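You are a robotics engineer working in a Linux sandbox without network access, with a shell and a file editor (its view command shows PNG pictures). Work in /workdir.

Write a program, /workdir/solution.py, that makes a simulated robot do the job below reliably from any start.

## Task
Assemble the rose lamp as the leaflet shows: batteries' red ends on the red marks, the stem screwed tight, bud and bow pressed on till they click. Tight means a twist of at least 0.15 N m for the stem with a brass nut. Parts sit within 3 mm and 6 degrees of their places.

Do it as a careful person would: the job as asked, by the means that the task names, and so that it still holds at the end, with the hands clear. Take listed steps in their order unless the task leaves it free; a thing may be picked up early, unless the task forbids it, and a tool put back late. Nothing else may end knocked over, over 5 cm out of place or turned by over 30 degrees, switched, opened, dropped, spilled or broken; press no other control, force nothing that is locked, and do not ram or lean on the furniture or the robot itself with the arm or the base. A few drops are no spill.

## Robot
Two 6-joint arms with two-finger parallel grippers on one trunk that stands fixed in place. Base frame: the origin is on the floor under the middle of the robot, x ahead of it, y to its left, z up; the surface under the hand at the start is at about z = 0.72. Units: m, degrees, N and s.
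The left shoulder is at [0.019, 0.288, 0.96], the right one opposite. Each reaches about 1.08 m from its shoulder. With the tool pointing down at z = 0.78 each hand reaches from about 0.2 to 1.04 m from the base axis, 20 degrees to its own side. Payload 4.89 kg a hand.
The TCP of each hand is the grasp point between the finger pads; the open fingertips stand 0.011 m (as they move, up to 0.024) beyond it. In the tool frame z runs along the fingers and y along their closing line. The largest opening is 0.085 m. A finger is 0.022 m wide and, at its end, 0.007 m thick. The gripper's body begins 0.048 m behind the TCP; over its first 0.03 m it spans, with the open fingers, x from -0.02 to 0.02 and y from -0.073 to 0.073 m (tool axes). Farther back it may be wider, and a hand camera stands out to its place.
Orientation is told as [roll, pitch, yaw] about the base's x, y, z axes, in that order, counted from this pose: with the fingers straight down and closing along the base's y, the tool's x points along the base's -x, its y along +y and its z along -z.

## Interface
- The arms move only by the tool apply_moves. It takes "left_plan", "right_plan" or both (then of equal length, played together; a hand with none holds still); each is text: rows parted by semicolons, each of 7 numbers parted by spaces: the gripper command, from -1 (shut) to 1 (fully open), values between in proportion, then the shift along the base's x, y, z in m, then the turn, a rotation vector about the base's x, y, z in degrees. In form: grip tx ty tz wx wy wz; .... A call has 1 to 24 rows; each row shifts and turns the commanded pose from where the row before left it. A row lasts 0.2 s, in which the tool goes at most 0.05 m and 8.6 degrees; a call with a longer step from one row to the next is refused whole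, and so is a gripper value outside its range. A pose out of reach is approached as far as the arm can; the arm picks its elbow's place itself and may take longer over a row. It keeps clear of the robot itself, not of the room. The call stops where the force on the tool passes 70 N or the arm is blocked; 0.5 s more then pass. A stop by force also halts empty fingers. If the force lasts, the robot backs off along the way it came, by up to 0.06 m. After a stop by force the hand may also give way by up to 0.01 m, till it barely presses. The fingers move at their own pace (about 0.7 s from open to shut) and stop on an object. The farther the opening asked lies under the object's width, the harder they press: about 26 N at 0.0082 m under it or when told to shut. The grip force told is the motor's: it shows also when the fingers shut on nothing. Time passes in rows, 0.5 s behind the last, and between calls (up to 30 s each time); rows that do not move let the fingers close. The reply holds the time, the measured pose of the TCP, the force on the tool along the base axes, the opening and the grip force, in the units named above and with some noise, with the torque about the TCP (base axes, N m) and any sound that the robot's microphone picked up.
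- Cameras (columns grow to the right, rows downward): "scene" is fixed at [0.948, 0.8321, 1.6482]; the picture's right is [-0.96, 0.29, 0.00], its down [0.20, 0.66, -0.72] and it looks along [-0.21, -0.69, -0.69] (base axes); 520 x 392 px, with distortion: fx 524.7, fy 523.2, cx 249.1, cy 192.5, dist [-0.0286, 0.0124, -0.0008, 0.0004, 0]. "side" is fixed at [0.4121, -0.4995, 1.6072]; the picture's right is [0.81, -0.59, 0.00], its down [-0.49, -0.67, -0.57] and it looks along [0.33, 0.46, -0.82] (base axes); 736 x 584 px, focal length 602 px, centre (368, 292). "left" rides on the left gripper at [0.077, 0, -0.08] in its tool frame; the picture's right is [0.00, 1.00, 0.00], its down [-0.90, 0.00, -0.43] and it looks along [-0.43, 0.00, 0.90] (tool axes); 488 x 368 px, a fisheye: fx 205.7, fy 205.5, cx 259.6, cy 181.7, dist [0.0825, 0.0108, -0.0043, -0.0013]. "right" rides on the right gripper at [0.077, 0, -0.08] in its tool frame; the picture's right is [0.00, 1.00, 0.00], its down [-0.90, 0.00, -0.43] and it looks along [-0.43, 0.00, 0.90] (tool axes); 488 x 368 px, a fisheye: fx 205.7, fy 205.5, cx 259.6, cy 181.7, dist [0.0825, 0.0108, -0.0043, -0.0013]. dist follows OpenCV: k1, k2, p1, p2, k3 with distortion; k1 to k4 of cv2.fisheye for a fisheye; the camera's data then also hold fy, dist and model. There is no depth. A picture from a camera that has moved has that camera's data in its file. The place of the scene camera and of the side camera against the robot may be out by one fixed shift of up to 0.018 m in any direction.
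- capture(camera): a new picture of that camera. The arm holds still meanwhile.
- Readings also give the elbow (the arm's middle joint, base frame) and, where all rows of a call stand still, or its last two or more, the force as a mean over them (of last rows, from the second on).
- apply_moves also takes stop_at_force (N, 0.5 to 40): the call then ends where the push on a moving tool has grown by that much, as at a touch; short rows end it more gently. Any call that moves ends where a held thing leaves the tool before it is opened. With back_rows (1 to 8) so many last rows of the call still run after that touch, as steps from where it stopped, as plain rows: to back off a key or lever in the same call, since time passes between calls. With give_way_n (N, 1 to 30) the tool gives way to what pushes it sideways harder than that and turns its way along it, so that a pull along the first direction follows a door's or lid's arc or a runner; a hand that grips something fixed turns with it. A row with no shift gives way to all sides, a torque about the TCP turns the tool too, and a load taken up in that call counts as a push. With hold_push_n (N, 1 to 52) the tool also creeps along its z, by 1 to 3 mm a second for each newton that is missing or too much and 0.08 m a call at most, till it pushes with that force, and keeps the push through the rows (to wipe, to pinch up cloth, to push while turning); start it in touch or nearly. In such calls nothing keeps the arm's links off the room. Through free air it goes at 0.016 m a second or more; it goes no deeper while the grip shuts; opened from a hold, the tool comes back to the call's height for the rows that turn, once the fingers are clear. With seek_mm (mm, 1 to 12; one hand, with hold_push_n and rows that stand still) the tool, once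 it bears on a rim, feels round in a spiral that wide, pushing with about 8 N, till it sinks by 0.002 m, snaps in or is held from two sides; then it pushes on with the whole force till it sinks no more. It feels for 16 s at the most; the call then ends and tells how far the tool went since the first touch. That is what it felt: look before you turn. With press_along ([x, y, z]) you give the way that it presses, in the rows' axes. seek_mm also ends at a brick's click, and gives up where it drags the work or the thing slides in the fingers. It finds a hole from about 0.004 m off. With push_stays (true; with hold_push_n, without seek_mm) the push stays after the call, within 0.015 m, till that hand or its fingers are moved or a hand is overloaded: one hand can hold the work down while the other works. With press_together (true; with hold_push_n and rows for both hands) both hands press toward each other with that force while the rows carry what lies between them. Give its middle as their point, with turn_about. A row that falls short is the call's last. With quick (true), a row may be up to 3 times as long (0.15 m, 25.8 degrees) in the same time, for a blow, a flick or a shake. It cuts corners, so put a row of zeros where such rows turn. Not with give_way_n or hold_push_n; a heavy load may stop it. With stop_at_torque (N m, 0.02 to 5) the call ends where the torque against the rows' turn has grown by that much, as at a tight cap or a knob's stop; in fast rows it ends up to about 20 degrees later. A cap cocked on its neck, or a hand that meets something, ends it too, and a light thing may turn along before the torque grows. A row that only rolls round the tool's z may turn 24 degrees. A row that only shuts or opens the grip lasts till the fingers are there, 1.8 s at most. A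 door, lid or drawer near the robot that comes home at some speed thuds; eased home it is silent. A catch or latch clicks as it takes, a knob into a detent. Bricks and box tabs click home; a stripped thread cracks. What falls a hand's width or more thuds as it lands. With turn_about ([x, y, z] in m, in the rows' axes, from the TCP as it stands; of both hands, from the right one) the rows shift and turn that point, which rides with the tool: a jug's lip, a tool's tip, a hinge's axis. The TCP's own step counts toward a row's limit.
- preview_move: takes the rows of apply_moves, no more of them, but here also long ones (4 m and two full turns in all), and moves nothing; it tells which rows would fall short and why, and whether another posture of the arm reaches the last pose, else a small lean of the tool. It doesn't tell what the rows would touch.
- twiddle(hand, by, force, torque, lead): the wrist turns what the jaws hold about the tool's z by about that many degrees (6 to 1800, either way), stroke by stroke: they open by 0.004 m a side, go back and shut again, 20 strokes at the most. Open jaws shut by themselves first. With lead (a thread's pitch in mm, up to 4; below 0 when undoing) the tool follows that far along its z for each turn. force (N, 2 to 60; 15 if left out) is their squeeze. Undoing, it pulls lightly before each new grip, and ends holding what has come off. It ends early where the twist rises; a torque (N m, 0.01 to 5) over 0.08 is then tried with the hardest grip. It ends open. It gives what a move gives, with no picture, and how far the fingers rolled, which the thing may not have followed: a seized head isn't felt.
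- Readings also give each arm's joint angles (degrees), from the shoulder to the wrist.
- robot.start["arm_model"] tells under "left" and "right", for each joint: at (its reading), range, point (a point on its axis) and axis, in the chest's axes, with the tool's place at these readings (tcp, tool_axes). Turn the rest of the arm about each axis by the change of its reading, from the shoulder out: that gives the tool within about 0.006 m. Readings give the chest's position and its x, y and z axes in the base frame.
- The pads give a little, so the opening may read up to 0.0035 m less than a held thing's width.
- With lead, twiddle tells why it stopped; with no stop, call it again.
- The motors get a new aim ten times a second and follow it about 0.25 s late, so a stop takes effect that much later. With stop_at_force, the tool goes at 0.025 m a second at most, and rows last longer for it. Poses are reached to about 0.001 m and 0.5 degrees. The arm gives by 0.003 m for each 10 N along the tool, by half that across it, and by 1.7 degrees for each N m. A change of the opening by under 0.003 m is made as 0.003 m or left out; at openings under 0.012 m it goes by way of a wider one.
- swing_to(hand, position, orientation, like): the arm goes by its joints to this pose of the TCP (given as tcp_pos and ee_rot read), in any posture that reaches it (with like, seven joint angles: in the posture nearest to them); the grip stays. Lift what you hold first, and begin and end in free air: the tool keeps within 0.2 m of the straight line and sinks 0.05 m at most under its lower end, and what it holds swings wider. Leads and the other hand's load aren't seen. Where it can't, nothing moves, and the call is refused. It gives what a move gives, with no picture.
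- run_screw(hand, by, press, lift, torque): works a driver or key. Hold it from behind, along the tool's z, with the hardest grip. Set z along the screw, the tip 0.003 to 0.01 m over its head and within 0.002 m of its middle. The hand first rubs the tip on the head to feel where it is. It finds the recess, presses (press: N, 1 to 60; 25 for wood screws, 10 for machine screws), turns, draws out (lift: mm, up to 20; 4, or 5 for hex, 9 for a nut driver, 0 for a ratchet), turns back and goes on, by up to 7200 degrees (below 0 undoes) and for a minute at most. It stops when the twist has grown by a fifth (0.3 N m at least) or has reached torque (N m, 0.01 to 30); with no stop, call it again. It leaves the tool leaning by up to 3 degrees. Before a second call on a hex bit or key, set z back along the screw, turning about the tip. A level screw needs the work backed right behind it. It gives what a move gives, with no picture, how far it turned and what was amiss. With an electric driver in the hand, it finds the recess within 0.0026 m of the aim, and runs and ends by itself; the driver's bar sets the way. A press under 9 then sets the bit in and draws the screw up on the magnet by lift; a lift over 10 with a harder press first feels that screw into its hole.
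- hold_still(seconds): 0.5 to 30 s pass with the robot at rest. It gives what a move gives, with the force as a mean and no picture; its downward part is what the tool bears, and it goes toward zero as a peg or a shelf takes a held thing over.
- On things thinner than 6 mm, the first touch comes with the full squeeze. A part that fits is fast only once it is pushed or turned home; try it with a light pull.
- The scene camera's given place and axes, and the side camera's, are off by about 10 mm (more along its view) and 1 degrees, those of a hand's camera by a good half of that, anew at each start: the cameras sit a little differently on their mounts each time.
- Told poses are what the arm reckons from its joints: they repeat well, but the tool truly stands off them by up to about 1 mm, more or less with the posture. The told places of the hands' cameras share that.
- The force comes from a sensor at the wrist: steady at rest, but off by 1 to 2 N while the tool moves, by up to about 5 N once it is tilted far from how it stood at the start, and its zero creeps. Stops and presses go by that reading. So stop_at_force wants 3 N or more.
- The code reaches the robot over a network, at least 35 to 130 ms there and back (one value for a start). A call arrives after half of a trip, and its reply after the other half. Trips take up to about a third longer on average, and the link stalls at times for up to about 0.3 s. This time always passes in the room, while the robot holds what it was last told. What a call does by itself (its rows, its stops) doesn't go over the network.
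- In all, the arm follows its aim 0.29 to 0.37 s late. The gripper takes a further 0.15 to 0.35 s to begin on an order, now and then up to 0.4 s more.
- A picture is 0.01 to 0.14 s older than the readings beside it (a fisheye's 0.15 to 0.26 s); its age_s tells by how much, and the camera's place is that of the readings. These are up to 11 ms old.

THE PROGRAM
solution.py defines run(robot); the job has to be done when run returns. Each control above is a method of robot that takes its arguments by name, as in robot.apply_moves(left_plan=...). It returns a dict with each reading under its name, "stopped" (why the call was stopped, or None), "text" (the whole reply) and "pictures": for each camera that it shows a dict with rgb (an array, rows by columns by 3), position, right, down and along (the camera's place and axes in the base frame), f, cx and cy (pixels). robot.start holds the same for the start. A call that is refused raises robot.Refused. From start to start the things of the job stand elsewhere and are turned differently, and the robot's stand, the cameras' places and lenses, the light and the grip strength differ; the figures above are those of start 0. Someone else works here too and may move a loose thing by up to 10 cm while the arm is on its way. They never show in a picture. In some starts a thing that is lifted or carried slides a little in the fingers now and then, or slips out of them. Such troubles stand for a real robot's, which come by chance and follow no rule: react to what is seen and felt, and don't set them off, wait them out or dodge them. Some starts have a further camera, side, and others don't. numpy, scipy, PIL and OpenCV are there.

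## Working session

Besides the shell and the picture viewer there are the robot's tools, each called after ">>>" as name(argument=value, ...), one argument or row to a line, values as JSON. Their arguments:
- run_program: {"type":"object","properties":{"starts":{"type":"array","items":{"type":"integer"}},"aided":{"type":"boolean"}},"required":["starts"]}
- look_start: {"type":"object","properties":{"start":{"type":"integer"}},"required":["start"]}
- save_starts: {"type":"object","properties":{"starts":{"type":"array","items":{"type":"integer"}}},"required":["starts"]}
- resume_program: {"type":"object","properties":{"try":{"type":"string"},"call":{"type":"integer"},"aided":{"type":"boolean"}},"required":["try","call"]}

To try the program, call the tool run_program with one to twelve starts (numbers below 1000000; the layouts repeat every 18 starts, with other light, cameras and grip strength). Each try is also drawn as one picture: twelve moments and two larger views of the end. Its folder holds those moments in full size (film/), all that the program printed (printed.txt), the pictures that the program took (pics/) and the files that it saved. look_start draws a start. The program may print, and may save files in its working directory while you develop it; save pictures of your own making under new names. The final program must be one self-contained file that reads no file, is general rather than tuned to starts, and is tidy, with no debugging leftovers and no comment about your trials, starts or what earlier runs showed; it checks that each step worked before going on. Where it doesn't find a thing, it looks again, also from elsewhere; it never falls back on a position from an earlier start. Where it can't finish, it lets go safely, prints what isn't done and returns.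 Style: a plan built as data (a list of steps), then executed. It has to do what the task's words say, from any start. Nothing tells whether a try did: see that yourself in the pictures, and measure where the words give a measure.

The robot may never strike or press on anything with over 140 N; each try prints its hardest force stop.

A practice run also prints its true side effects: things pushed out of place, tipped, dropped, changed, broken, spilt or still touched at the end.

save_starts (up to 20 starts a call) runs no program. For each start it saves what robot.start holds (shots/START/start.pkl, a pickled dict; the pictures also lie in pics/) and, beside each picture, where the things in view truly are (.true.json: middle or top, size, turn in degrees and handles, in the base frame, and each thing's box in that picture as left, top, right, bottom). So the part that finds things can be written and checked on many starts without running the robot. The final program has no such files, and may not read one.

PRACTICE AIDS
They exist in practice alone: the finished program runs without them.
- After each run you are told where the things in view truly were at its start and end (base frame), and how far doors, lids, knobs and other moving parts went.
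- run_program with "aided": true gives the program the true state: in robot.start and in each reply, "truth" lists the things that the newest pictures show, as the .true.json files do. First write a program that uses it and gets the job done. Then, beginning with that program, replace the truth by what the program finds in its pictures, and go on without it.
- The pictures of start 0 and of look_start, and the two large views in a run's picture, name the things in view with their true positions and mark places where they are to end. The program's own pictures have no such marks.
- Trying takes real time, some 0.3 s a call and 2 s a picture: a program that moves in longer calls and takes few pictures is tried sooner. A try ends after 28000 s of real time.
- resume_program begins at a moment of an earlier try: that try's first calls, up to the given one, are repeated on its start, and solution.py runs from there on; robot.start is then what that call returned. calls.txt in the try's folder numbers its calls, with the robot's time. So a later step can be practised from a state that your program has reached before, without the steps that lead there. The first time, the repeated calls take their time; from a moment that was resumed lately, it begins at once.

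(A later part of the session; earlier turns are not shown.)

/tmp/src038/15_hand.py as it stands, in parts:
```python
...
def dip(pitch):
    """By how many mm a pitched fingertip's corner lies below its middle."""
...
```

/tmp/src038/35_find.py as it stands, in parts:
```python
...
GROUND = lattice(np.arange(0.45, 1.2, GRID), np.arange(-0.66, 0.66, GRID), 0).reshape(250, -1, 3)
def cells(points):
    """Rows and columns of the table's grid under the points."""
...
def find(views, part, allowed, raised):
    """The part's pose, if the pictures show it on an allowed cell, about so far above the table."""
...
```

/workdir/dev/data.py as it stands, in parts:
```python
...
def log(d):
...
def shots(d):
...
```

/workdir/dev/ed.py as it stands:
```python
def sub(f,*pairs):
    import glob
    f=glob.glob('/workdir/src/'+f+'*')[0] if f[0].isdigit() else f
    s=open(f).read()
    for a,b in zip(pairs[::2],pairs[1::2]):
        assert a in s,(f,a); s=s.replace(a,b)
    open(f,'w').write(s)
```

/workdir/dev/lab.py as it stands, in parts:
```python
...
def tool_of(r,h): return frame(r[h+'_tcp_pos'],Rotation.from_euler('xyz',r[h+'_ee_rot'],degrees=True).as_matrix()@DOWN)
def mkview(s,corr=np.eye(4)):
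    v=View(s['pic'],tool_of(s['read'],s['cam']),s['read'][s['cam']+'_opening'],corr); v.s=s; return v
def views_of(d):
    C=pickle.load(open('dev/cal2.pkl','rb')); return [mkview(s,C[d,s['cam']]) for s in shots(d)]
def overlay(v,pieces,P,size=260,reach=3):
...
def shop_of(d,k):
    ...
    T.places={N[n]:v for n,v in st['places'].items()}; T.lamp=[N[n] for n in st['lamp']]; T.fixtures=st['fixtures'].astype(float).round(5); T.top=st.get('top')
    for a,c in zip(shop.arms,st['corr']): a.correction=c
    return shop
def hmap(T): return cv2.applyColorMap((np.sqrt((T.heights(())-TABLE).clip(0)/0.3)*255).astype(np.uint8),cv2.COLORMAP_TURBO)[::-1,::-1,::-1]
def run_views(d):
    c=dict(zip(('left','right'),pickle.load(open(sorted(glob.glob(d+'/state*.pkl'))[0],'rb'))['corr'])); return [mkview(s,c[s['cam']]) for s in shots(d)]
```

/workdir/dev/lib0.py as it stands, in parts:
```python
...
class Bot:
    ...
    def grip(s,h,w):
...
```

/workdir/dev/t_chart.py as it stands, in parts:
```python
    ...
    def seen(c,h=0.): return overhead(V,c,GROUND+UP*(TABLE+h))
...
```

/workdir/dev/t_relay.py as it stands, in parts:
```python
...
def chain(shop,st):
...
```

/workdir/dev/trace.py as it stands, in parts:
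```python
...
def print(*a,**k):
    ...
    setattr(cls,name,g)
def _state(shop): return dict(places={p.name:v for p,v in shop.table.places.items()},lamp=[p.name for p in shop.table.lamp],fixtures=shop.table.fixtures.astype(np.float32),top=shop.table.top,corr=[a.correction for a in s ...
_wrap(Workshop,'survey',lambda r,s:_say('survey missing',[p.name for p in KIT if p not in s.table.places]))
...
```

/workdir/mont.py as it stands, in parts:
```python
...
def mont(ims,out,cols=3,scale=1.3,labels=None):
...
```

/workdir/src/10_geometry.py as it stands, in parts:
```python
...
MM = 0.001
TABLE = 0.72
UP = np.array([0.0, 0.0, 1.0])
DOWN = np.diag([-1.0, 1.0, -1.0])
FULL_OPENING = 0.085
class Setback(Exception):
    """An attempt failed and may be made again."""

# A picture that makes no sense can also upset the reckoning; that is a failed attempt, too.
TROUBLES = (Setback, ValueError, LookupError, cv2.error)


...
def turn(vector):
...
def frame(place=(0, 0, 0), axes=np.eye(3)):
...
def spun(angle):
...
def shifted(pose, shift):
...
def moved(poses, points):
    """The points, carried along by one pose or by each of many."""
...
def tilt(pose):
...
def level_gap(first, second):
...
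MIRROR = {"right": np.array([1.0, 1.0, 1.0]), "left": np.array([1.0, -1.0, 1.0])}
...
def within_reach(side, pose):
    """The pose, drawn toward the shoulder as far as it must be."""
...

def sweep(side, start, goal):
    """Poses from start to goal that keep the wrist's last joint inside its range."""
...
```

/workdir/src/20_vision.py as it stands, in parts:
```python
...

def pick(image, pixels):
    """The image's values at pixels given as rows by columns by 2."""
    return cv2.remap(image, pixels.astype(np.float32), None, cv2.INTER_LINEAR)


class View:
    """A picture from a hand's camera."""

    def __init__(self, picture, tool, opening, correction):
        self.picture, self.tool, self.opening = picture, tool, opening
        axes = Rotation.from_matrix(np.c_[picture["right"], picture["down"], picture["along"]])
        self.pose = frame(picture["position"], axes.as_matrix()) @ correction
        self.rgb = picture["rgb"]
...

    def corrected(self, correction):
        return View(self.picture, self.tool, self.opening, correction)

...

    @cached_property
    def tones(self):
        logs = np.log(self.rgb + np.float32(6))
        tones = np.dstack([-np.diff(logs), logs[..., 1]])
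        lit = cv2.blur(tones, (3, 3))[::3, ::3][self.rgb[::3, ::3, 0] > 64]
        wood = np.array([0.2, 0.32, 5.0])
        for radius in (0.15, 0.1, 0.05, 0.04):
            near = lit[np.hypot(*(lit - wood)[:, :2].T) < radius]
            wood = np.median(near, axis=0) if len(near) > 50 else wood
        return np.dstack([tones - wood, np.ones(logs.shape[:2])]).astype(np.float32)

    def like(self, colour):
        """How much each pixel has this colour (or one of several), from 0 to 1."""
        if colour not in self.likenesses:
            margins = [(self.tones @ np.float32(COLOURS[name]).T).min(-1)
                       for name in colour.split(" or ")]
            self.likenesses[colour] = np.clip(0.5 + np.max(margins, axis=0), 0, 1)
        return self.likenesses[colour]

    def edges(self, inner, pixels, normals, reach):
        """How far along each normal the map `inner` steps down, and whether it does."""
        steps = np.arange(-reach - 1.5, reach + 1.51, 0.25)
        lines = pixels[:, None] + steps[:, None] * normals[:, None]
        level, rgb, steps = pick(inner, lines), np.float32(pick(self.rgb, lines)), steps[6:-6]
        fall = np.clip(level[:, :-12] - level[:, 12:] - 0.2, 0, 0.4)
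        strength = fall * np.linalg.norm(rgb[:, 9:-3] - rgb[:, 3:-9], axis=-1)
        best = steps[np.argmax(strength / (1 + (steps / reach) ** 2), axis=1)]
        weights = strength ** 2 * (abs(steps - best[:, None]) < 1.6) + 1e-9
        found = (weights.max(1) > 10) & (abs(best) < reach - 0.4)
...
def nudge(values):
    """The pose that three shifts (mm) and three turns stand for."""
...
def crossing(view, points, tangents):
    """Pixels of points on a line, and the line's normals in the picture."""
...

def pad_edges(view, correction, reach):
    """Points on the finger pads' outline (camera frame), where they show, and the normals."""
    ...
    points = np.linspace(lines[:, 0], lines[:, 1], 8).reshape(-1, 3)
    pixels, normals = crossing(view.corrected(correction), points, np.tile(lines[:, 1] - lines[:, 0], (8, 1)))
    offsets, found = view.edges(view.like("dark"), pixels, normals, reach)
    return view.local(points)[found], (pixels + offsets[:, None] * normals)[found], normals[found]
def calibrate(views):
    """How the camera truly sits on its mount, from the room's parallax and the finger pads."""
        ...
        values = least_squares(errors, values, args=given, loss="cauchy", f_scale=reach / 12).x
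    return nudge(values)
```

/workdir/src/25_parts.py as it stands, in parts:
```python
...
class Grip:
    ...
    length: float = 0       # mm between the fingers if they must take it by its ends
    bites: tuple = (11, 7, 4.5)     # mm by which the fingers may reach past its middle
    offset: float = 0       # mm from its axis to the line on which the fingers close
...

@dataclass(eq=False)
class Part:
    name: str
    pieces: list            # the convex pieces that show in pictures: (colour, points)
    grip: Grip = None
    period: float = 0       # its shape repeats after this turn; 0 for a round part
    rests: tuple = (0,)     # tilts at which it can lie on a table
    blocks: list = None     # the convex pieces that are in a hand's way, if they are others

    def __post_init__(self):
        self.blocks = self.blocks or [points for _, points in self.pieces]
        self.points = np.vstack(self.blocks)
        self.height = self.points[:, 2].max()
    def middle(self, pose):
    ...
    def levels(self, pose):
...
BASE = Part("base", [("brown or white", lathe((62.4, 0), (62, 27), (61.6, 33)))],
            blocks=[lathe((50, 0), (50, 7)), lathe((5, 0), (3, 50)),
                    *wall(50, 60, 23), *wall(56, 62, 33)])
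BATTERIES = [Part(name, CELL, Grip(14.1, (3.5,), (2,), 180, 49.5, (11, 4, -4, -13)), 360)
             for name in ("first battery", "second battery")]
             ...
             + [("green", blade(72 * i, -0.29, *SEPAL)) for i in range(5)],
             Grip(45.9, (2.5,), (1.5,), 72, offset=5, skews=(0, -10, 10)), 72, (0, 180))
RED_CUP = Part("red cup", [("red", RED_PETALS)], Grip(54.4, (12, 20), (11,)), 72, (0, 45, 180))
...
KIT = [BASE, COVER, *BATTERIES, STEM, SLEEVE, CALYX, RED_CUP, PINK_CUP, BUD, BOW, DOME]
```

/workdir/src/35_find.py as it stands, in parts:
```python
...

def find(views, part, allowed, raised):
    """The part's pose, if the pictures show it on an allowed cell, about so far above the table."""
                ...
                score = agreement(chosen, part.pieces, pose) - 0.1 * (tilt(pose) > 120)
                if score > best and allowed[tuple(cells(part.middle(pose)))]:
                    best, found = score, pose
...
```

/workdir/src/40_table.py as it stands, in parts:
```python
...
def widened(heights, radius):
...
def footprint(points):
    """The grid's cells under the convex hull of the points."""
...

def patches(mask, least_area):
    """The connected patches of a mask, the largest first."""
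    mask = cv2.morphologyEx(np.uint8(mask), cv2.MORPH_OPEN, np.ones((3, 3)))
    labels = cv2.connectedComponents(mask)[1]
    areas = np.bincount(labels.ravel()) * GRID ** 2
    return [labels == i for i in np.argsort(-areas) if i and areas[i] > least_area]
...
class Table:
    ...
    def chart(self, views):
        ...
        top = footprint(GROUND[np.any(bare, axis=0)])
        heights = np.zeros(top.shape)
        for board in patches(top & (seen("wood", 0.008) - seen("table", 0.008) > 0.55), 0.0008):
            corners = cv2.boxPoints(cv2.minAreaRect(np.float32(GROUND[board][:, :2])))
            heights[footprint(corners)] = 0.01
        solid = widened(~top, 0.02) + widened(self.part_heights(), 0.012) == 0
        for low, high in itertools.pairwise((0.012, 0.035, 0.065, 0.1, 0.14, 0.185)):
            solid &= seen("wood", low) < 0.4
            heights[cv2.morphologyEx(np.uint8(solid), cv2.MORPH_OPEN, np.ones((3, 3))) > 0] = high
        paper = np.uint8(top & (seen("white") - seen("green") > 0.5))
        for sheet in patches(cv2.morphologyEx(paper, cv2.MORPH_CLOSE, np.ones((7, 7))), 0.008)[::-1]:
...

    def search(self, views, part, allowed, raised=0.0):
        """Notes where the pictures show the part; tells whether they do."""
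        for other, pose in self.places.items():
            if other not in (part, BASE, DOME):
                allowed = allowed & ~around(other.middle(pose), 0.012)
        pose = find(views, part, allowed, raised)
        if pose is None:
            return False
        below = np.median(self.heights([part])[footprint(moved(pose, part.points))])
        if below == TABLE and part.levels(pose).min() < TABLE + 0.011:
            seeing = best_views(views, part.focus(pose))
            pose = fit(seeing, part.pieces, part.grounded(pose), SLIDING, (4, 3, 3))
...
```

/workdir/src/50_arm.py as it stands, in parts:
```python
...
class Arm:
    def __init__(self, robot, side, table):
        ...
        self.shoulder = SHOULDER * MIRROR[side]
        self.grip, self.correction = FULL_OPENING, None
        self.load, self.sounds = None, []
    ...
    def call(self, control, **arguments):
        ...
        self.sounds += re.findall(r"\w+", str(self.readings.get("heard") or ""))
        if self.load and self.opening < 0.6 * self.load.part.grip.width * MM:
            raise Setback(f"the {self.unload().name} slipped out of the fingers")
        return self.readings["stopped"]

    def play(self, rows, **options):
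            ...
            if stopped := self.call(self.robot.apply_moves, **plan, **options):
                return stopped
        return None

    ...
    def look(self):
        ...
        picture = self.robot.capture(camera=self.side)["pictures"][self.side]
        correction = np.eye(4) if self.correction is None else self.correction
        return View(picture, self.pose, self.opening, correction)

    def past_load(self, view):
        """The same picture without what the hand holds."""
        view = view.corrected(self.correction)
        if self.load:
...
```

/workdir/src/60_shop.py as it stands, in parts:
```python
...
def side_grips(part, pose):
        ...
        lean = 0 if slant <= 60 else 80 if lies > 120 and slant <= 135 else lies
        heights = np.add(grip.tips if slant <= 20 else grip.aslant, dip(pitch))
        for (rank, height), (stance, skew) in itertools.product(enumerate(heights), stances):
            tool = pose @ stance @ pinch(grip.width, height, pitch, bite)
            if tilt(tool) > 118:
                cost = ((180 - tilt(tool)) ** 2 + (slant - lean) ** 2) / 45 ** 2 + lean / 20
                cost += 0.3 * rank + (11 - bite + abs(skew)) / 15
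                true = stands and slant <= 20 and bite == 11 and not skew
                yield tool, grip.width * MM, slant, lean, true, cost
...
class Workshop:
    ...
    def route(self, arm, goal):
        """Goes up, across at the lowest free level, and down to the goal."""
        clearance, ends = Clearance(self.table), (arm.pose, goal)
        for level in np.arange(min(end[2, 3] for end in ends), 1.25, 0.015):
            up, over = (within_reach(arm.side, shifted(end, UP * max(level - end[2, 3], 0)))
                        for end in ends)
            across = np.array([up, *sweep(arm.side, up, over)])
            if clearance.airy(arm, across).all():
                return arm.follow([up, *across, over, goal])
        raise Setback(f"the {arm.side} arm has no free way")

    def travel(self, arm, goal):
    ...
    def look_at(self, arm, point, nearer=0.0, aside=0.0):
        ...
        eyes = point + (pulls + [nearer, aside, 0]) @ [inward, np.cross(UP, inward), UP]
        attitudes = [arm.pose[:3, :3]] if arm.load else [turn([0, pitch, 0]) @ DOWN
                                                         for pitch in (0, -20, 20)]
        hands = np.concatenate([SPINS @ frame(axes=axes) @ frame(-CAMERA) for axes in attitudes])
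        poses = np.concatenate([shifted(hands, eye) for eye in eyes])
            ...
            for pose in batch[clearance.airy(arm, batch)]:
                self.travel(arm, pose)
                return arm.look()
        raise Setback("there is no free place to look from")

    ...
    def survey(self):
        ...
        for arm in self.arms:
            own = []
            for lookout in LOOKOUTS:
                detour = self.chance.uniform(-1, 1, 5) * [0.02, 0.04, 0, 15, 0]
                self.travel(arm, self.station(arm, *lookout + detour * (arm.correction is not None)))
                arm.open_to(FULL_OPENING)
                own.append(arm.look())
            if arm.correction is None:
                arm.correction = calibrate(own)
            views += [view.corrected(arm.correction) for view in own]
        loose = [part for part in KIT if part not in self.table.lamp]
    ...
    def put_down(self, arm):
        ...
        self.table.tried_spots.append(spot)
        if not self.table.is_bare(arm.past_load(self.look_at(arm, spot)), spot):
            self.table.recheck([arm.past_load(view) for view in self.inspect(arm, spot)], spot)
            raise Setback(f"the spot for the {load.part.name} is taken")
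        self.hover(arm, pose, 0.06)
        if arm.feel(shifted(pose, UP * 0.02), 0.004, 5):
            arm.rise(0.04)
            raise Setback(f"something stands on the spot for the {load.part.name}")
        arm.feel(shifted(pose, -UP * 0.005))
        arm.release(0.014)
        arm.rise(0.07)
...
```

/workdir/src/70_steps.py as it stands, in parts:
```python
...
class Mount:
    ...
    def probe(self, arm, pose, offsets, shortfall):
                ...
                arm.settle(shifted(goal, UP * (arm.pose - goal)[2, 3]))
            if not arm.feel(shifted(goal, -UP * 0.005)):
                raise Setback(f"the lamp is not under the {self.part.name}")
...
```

```bash
cd /workdir && export OMP_NUM_THREADS=1 && ./py - <<'E'
from ed import sub
import re,glob
s=open('src/20_vision.py').read()
a=s.index('    @cached_property\n    def tones'); b=s.index('    def like(self')
s=s[:a]+'''    @cached_property
    def logs(self):
        logs = np.log(self.rgb + np.float32(6))
        return np.dstack([-np.diff(logs), logs[..., 1]])

    @cached_property
    def wood(self):
        """The table's own colour in this picture."""
        red, wood = self.rgb[::3, ::3, 0], self.calibration.wood
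        lit = cv2.blur(self.logs, (3, 3))[::3, ::3][(red > 64) & (red < BURNT)]
        for radius in self.calibration.doubts:
            near = lit[np.hypot(*(lit - wood)[:, :2].T) < radius]
            wood = np.median(near, axis=0) if len(near) > 50 else wood
        return wood

    @cached_property
    def tones(self):
        """Colours counted from the table's. Burnt-out wood gets its red back; what is burnt
        out and paler than wood counts as very bright."""
        red, green, bright = np.moveaxis(self.logs - self.wood, -1, 0)
        burnt, blue = self.rgb >= BURNT, bright - green
        wooden = (abs(green) < 0.08) & (burnt[..., 0] | (abs(red) < 0.04))
        pale = blue > np.percentile(np.r_[blue[wooden], 0], 75) + 0.15
        red[burnt[..., 0] & ~pale & (red < 0)] = 0
        bright[burnt[..., 1] & pale] += 0.3
        return np.dstack([red, green, bright, np.ones(red.shape)]).astype(np.float32)

'''+s[b:]
open('src/20_vision.py','w').write(s)
sub('20','''

def pick(image''','''BURNT = 250


def pick(image''','''class View:
''','''@dataclass(eq=False)
class Calibration:
    mount: np.ndarray       # the camera's true pose, seen from the pose that the robot tells
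    wood: tuple             # the table's colour as this camera shows it
    doubts: tuple = (0.035,)    # how far from that a picture's own may lie, in turn


UNCALIBRATED = Calibration(np.eye(4), (0.2, 0.32, 5.0), (0.15, 0.1, 0.05, 0.04))


class View:
''','''    def __init__(self, picture, tool, opening, correction):
        self.picture, self.tool, self.opening = picture, tool, opening
''','''    def __init__(self, picture, tool, opening, calibration):
        self.picture, self.tool, self.opening, self.calibration = picture, tool, opening, calibration
''','axes.as_matrix()) @ correction','axes.as_matrix()) @ calibration.mount',
'''    def corrected(self, correction):
        return View(self.picture, self.tool, self.opening, correction)''','''    def anew(self, calibration):
        return View(self.picture, self.tool, self.opening, calibration)''',
'def pad_edges(view, correction, reach):','def pad_edges(view, mount, reach):',
'''    pixels, normals = crossing(view.corrected(correction), points, np.tile(lines[:, 1] - lines[:, 0], (8, 1)))
''','''    tangents = np.tile(lines[:, 1] - lines[:, 0], (8, 1))
    pixels, normals = crossing(view.anew(Calibration(mount, view.wood)), points, tangents)
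''','''    return nudge(values)
''','''    return Calibration(nudge(values), np.median([view.wood for view in views], axis=0))
''')
sub('50','self.grip, self.correction = FULL_OPENING, None','self.grip, self.calibration = FULL_OPENING, UNCALIBRATED',
'''        correction = np.eye(4) if self.correction is None else self.correction
        return View(picture, self.pose, self.opening, correction)''','''        return View(picture, self.pose, self.opening, self.calibration)''','view.corrected(self.correction)','view.anew(self.calibration)',
'''        if self.load and self.opening < 0.6''','''        stopped = self.readings["stopped"]
        if self.load and "left the tool" in str(stopped):
            self.readings = self.robot.hold_still(seconds=2)
        if self.load and self.opening < 0.6''','''        return self.readings["stopped"]
''','''        return stopped
''')
sub('25','Grip(45.9, (2.5,), (1.5,), 72, offset=5, skews=(0, -10, 10)), 72','Grip(45.9, (2.5,), (1.5,), 72, bites=(15,), offset=7.4, skews=(0, -10, 10)),\n             72','may reach past its middle','may reach past it, the best first')
sub('35','def find(views, part, allowed, raised):','def find(views, part, allowed, raised, possible):','''                if score > best and allowed[tuple(cells(part.middle(pose)))]:''','''                if score > best and allowed[tuple(cells(part.middle(pose)))] and possible(pose):''')
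sub('40','''        heights = np.zeros(top.shape)
        for board in patches(top & (seen("wood", 0.008) - seen("table", 0.008) > 0.55), 0.0008):
            corners = cv2.boxPoints(cv2.minAreaRect(np.float32(GROUND[board][:, :2])))
            heights[footprint(corners)] = 0.01
        solid = widened(~top, 0.02) + widened(self.part_heights(), 0.012) == 0
''','''        heights, table = np.zeros(top.shape), seen("table", 0.008)
        for board in patches(top & (seen("wood", 0.008) - table > 0.55), 0.0006):
            box = cv2.minAreaRect(np.float32(GROUND[board][:, :2]))
            # A narrow board is a holder with pins along its edges.
            heights[footprint(cv2.boxPoints(box))] = 0.01 if min(box[1]) > 0.04 else 0.016
        heights[cv2.blur(table, (5, 5)) > 0.75] = 0
        solid = widened(~top, 0.02) + widened(self.part_heights(), 0.012) == 0
        rest = solid & (table < 0.35)
        for block in patches(rest & ((heights == 0) | (seen("brown", 0.014) > 0.4)), 0.0005):
            heights[block] = 0.02
        heights[widened(rest & (seen("white", 0.03) > 0.4), 0.006) > 0] = 0.05
''','''            heights[cv2.morphologyEx(np.uint8(solid), cv2.MORPH_OPEN, np.ones((3, 3))) > 0] = high
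''','''            heights = np.maximum(heights, high * opened(solid))
''','''def patches(mask, least_area):
    """The connected patches of a mask, the largest first."""
    mask = cv2.morphologyEx(np.uint8(mask), cv2.MORPH_OPEN, np.ones((3, 3)))
    labels = cv2.connectedComponents(mask)[1]
''','''def opened(mask):
    """The mask without specks."""
    return cv2.morphologyEx(np.uint8(mask), cv2.MORPH_OPEN, np.ones((3, 3)))


def patches(mask, least_area):
    """The connected patches of a mask, the largest first."""
    labels = cv2.connectedComponents(opened(mask))[1]
''','''        pose = find(views, part, allowed, raised)
        if pose is None:
            return False
        below = np.median(self.heights([part])[footprint(moved(pose, part.points))])
        if below == TABLE and part.levels(pose).min() < TABLE + 0.011:
''','''        pose = find(views, part, allowed, raised, lambda pose: not self.is_print(part, pose))
        if pose is None:
            return False
        under, foot = footprint(moved(pose, part.points)), part.levels(pose).min()
        if np.median(self.fixtures[under]) > foot + 0.017:
            self.fixtures[widened(under, 0.009) > 0] = max(foot, TABLE)
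        if (self.heights([part])[under] == TABLE).mean() > 0.7 and foot < TABLE + 0.011:
''','''    def search(self, views, part, allowed, raised=0.0):
        """Notes where the pictures show the part; tells whether they do."""
''','''    def is_print(self, part, pose):
        """Whether a supposed battery is only the picture of one on the base's floor."""
        return (part in BATTERIES and level_gap(pose, self.places.get(BASE, frame())) < 0.05
                and pose[2, 3] < TABLE + 0.005)

    def search(self, views, part, allowed, raised=0.0):
        """Notes where the pictures show the part, and tells whether they do. A part that was
        overlooked before and charted as a fixture is struck from the chart."""
''')
sub('60','''        heights = np.add(grip.tips if slant <= 20 else grip.aslant, dip(pitch))
''','''        heights = np.add(grip.tips if slant <= 20 else grip.aslant, dip(pitch))
        if lies > 120:
            heights = [part.height / MM - 2 - dip(pitch)]
''','(11 - bite + abs(skew)) / 15','(grip.bites[0] - bite + abs(skew)) / 15','and bite == 11 and','and bite == grip.bites[0] and',
'''        clearance, ends = Clearance(self.table), (arm.pose, goal)
        for level in np.arange(min(end[2, 3] for end in ends), 1.25, 0.015):
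            up, over = (within_reach(arm.side, shifted(end, UP * max(level - end[2, 3], 0)))
                        for end in ends)
            across = np.array([up, *sweep(arm.side, up, over)])
            if clearance.airy(arm, across).all():
                return arm.follow([up, *across, over, goal])
        raise Setback(f"the {arm.side} arm has no free way")
''','''        clearance, ends = Clearance(self.table), (arm.pose, goal)
        for level in np.arange(min(end[2, 3] for end in ends), 1.25, 0.015):
            up, down = (climb(arm.side, end, level) for end in ends)
            across = np.array([up[-1], *sweep(arm.side, up[-1], down[-1])])
            drawn_in = [pose for leg in (up, down) for pose in leg if level_gap(pose, leg[0]) > 0.004]
            if clearance.airy(arm, across).all() and clearance.clears(arm, drawn_in):
                return arm.follow([*up, *across, *down[::-1]])
        raise NoWay(f"the {arm.side} arm has no free way")
''','''        attitudes = [arm.pose[:3, :3]] if arm.load else [turn([0, pitch, 0]) @ DOWN
                                                         for pitch in (0, -20, 20)]
''','''        attitudes = [turn([0, pitch, 0]) @ DOWN for pitch in (0, -20, 20)]
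        if arm.load and tilt(arm.pose) > 155:
            attitudes = [arm.pose[:3, :3]]
''','''                self.travel(arm, pose)
                return arm.look()
''','''                with suppress(NoWay):
                    self.travel(arm, pose)
                    return arm.look()
''','''            own = []
            for lookout in LOOKOUTS:
                detour = self.chance.uniform(-1, 1, 5) * [0.02, 0.04, 0, 15, 0]
                self.travel(arm, self.station(arm, *lookout + detour * (arm.correction is not None)))
''','''            own, again = [], arm.calibration is not UNCALIBRATED
            for lookout in LOOKOUTS:
                detour = again * self.chance.uniform(-1, 1, 5) * [0.02, 0.04, 0, 15, 0]
                self.travel(arm, self.station(arm, *lookout + detour))
''','''            if arm.correction is None:
                arm.correction = calibrate(own)
            views += [view.corrected(arm.correction) for view in own]''','''            if not again:
                arm.calibration = calibrate(own)
            views += [view.anew(arm.calibration) for view in own]''',
'''        if not self.table.is_bare(arm.past_load(self.look_at(arm, spot)), spot):
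            self.table.recheck([arm.past_load(view) for view in self.inspect(arm, spot)], spot)
            raise Setback(f"the spot for the {load.part.name} is taken")
        self.hover(arm, pose, 0.06)
        if arm.feel(shifted(pose, UP * 0.02), 0.004, 5):
            arm.rise(0.04)
            raise Setback(f"something stands on the spot for the {load.part.name}")
        arm.feel(shifted(pose, -UP * 0.005))
''','''        with suppress(NoWay):
            if not self.table.is_bare(arm.past_load(self.look_at(arm, spot)), spot):
                self.table.recheck([arm.past_load(view) for view in self.inspect(arm, spot)], spot)
                raise Setback(f"the spot for the {load.part.name} is taken")
        self.hover(arm, pose, 0.06)
        if not arm.feel(shifted(pose, UP * 0.012), 0.003, 5):
            arm.feel(shifted(pose, -UP * 0.01))
        if (arm.pose - pose)[2, 3] > 0.005 * len(self.table.tried_spots):
            arm.rise(0.04)
            raise Setback(f"something stands on the spot for the {load.part.name}")
''','raise Setback("there is no free place to look from")','raise NoWay("there is no free place to look from")')
sub('10','''

# A picture that makes''','''

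class NoWay(Setback):
    """The arm cannot get there; it has not moved."""


# A picture that makes''','''def sweep(side''','''def climb(side, pose, level):
    """Poses from this one up to a level, as straight as the arm's reach allows."""
    height = max(level - pose[2, 3], 0)
    lifts = np.linspace(0, height, int(height / 0.034) + 2)[1:]
    return [pose] + [within_reach(side, shifted(pose, UP * lift)) for lift in lifts if lift]


def sweep(side''')
sub('70','arm.feel(shifted(goal, -UP * 0.005))','arm.feel(shifted(goal, -UP * 0.009))')
sub('dev/trace.py','a.correction for','a.calibration.mount for')
sub('dev/lab.py','def mkview(s,corr=np.eye(4)):','''def cals(S,M): return {c:Calibration(M[c],np.median([mkview(s).wood for s in S if s['cam']==c][:7],0)) for c in M}
def mkview(s,corr=UNCALIBRATED):''',"return [mkview(s,C[d,s['cam']]) for s in shots(d)]","S=shots(d); c=cals([s for s in S if s['tag']=='survey'],{h:C[d,h] for h in MIRROR}); return [mkview(s,c[s['cam']]) for s in S]",
'a.correction=c','a.calibration=Calibration(c,UNCALIBRATED.wood)',"['corr'])); return [mkview(s,c[s['cam']]) for s in shots(d)]","['corr'])); S=shots(d); c=cals(S[:14],c); return [mkview(s,c[s['cam']]) for s in S]")
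E
grep -n "correct" src/*.py | grep -v "corrects"; cat > dev/t_survey.py <<'E'
from t_relay import *
TN={'base':'lamp base','first battery':'battery','second battery':'battery','stem':'brass','red cup':'red petal','pink cup':'pink petal','leaf sleeve':'sleeve'}
RUNS={0:38,1:37,2:36,5:37,6:37,8:38}
for s in (range(int(sys.argv[1]),18,2) if len(sys.argv)<4 else map(int,sys.argv[3:])):
    d='runs/0%d_start%d'%(RUNS.get(s,39),s); t0=time.time(); shop=shop_of(d,0); T=shop.table; f='/tmp/S%d'%s; out=[]; N={p.name:p for p in KIT}
    if sys.argv[2] in 'fc':
        V=run_views(d)[:14]
        if sys.argv[2]=='f':
            T.__init__()
            for part in KIT: T.search(V,part,np.ones(GROUND.shape[:2],bool))
        else: T.places={N[n]:v for n,v in pickle.load(open(f,'rb'))[0].items()}
        T.chart(V)
        for part in KIT:
            key=TN.get(part.name,part.name); TT=[t for v in V for t in v.s['truth'] if key in t['name']]
            if part not in T.places: out.append(f'!!{part.name} none'); continue
            c=part.middle(T.places[part]); t=min(TT,key=lambda t:np.linalg.norm(t['centre'][:2]-c[:2])); e=np.linalg.norm(t['centre']-c)/MM
            if e>5: out.append(f'!!{part.name} e={e:.1f}')
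        pickle.dump(({p.name:v for p,v in T.places.items()},T.fixtures,T.top,hmap(T)),open(f,'wb'))
    pl,T.fixtures,T.top,_=pickle.load(open(f,'rb')); T.places={N[n]:v for n,v in pl.items()}
    T.places[BASE]=frame(T.places[BASE][:3,3])@spun(90)
    for st in PLAN[1:]:
        if isinstance(st,Tighten) or st.part not in T.places: continue
        try:
            c=[x for x in chain(shop,st) if '/' in x]
            if len(c)>2 or max(float(x.split('/c')[1]) for x in c)>0.9: out.append(f"{st.part.name}:{'>'.join(c)};")
        except Setback as e: out.append(f'!!{e}')
        T.places[st.part]=st.home(T); T.lamp.append(st.part)
    print(s,round(time.time()-t0),*out,flush=True)
E
cat > dev/ts <<'E'
#!/bin/bash
cd /workdir; export OMP_NUM_THREADS=1; ./py dev/t_survey.py 0 $1 > /tmp/p0 2>&1 & ./py dev/t_survey.py 1 $1 > /tmp/p1 2>&1; wait; cat /tmp/p0 /tmp/p1 | sort -n
./py -c "
from lab import *
mont([np.ascontiguousarray(pickle.load(open('/tmp/S%d'%s,'rb'))[3][75:220]) for s in range(18)],'v/a.png',3,1.15)"
E
chmod +x dev/ts; dev/ts f
```

```text
0 34 stem:rR97/t8/c0.6>lR0/t37/c0.8>rD/t0/c0.0;
1 34
2 37 stem:lR99/t21/c0.2>lR0/t49/c0.0>lD/t0/c0.0;
3 34
4 37 bud:rR89/t1/c0.0>rR0/t39/c0.0>rD/t0/c0.0;
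5 30 first battery:rD/t10/c3.1;
6 31 bud:lR89/t1/c3.1>lR0/t39/c0.0>lD/t0/c0.0;
7 32 bud:rR90/t0/c0.2>rR0/t50/c0.3>rD/t0/c0.0;
8 35 first battery:rR0/t20/c3.6>rD/t0/c0.6; stem:lR98/t16/c0.2>rR0/t48/c0.3>lD/t0/c0.0;
9 36 stem:lR97/t8/c0.0>rR0/t47/c0.0>rD/t0/c0.0; bud:rR90/t0/c0.2>lR0/t40/c0.2>rD/t0/c0.0;
10 32
11 35 stem:lR98/t22/c0.6>lR0/t48/c0.3>rD/t0/c0.0; bud:lR89/t22/c0.3>rR0/t49/c0.0>rD/t0/c0.0;
12 35 first battery:rR0/t10/c11.1>rD/t0/c0.0; bud:rR91/t1/c0.6>lR0/t41/c0.0>rD/t0/c0.0;
13 35 stem:lR99/t6/c0.1>lR0/t49/c0.2>rD/t0/c0.0; bud:lR91/t1/c0.7>lR0/t41/c0.0>rD/t0/c0.0;
14 30 stem:lR98/t7/c0.2>lR0/t38/c1.5>rD/t0/c0.0;
15 30 stem:lR99/t16/c0.7>rR0/t49/c0.0>rD/t0/c0.0;
16 30
17 36 stem:rR98/t7/c0.0>lR0/t38/c0.0>lD/t0/c0.0;
```

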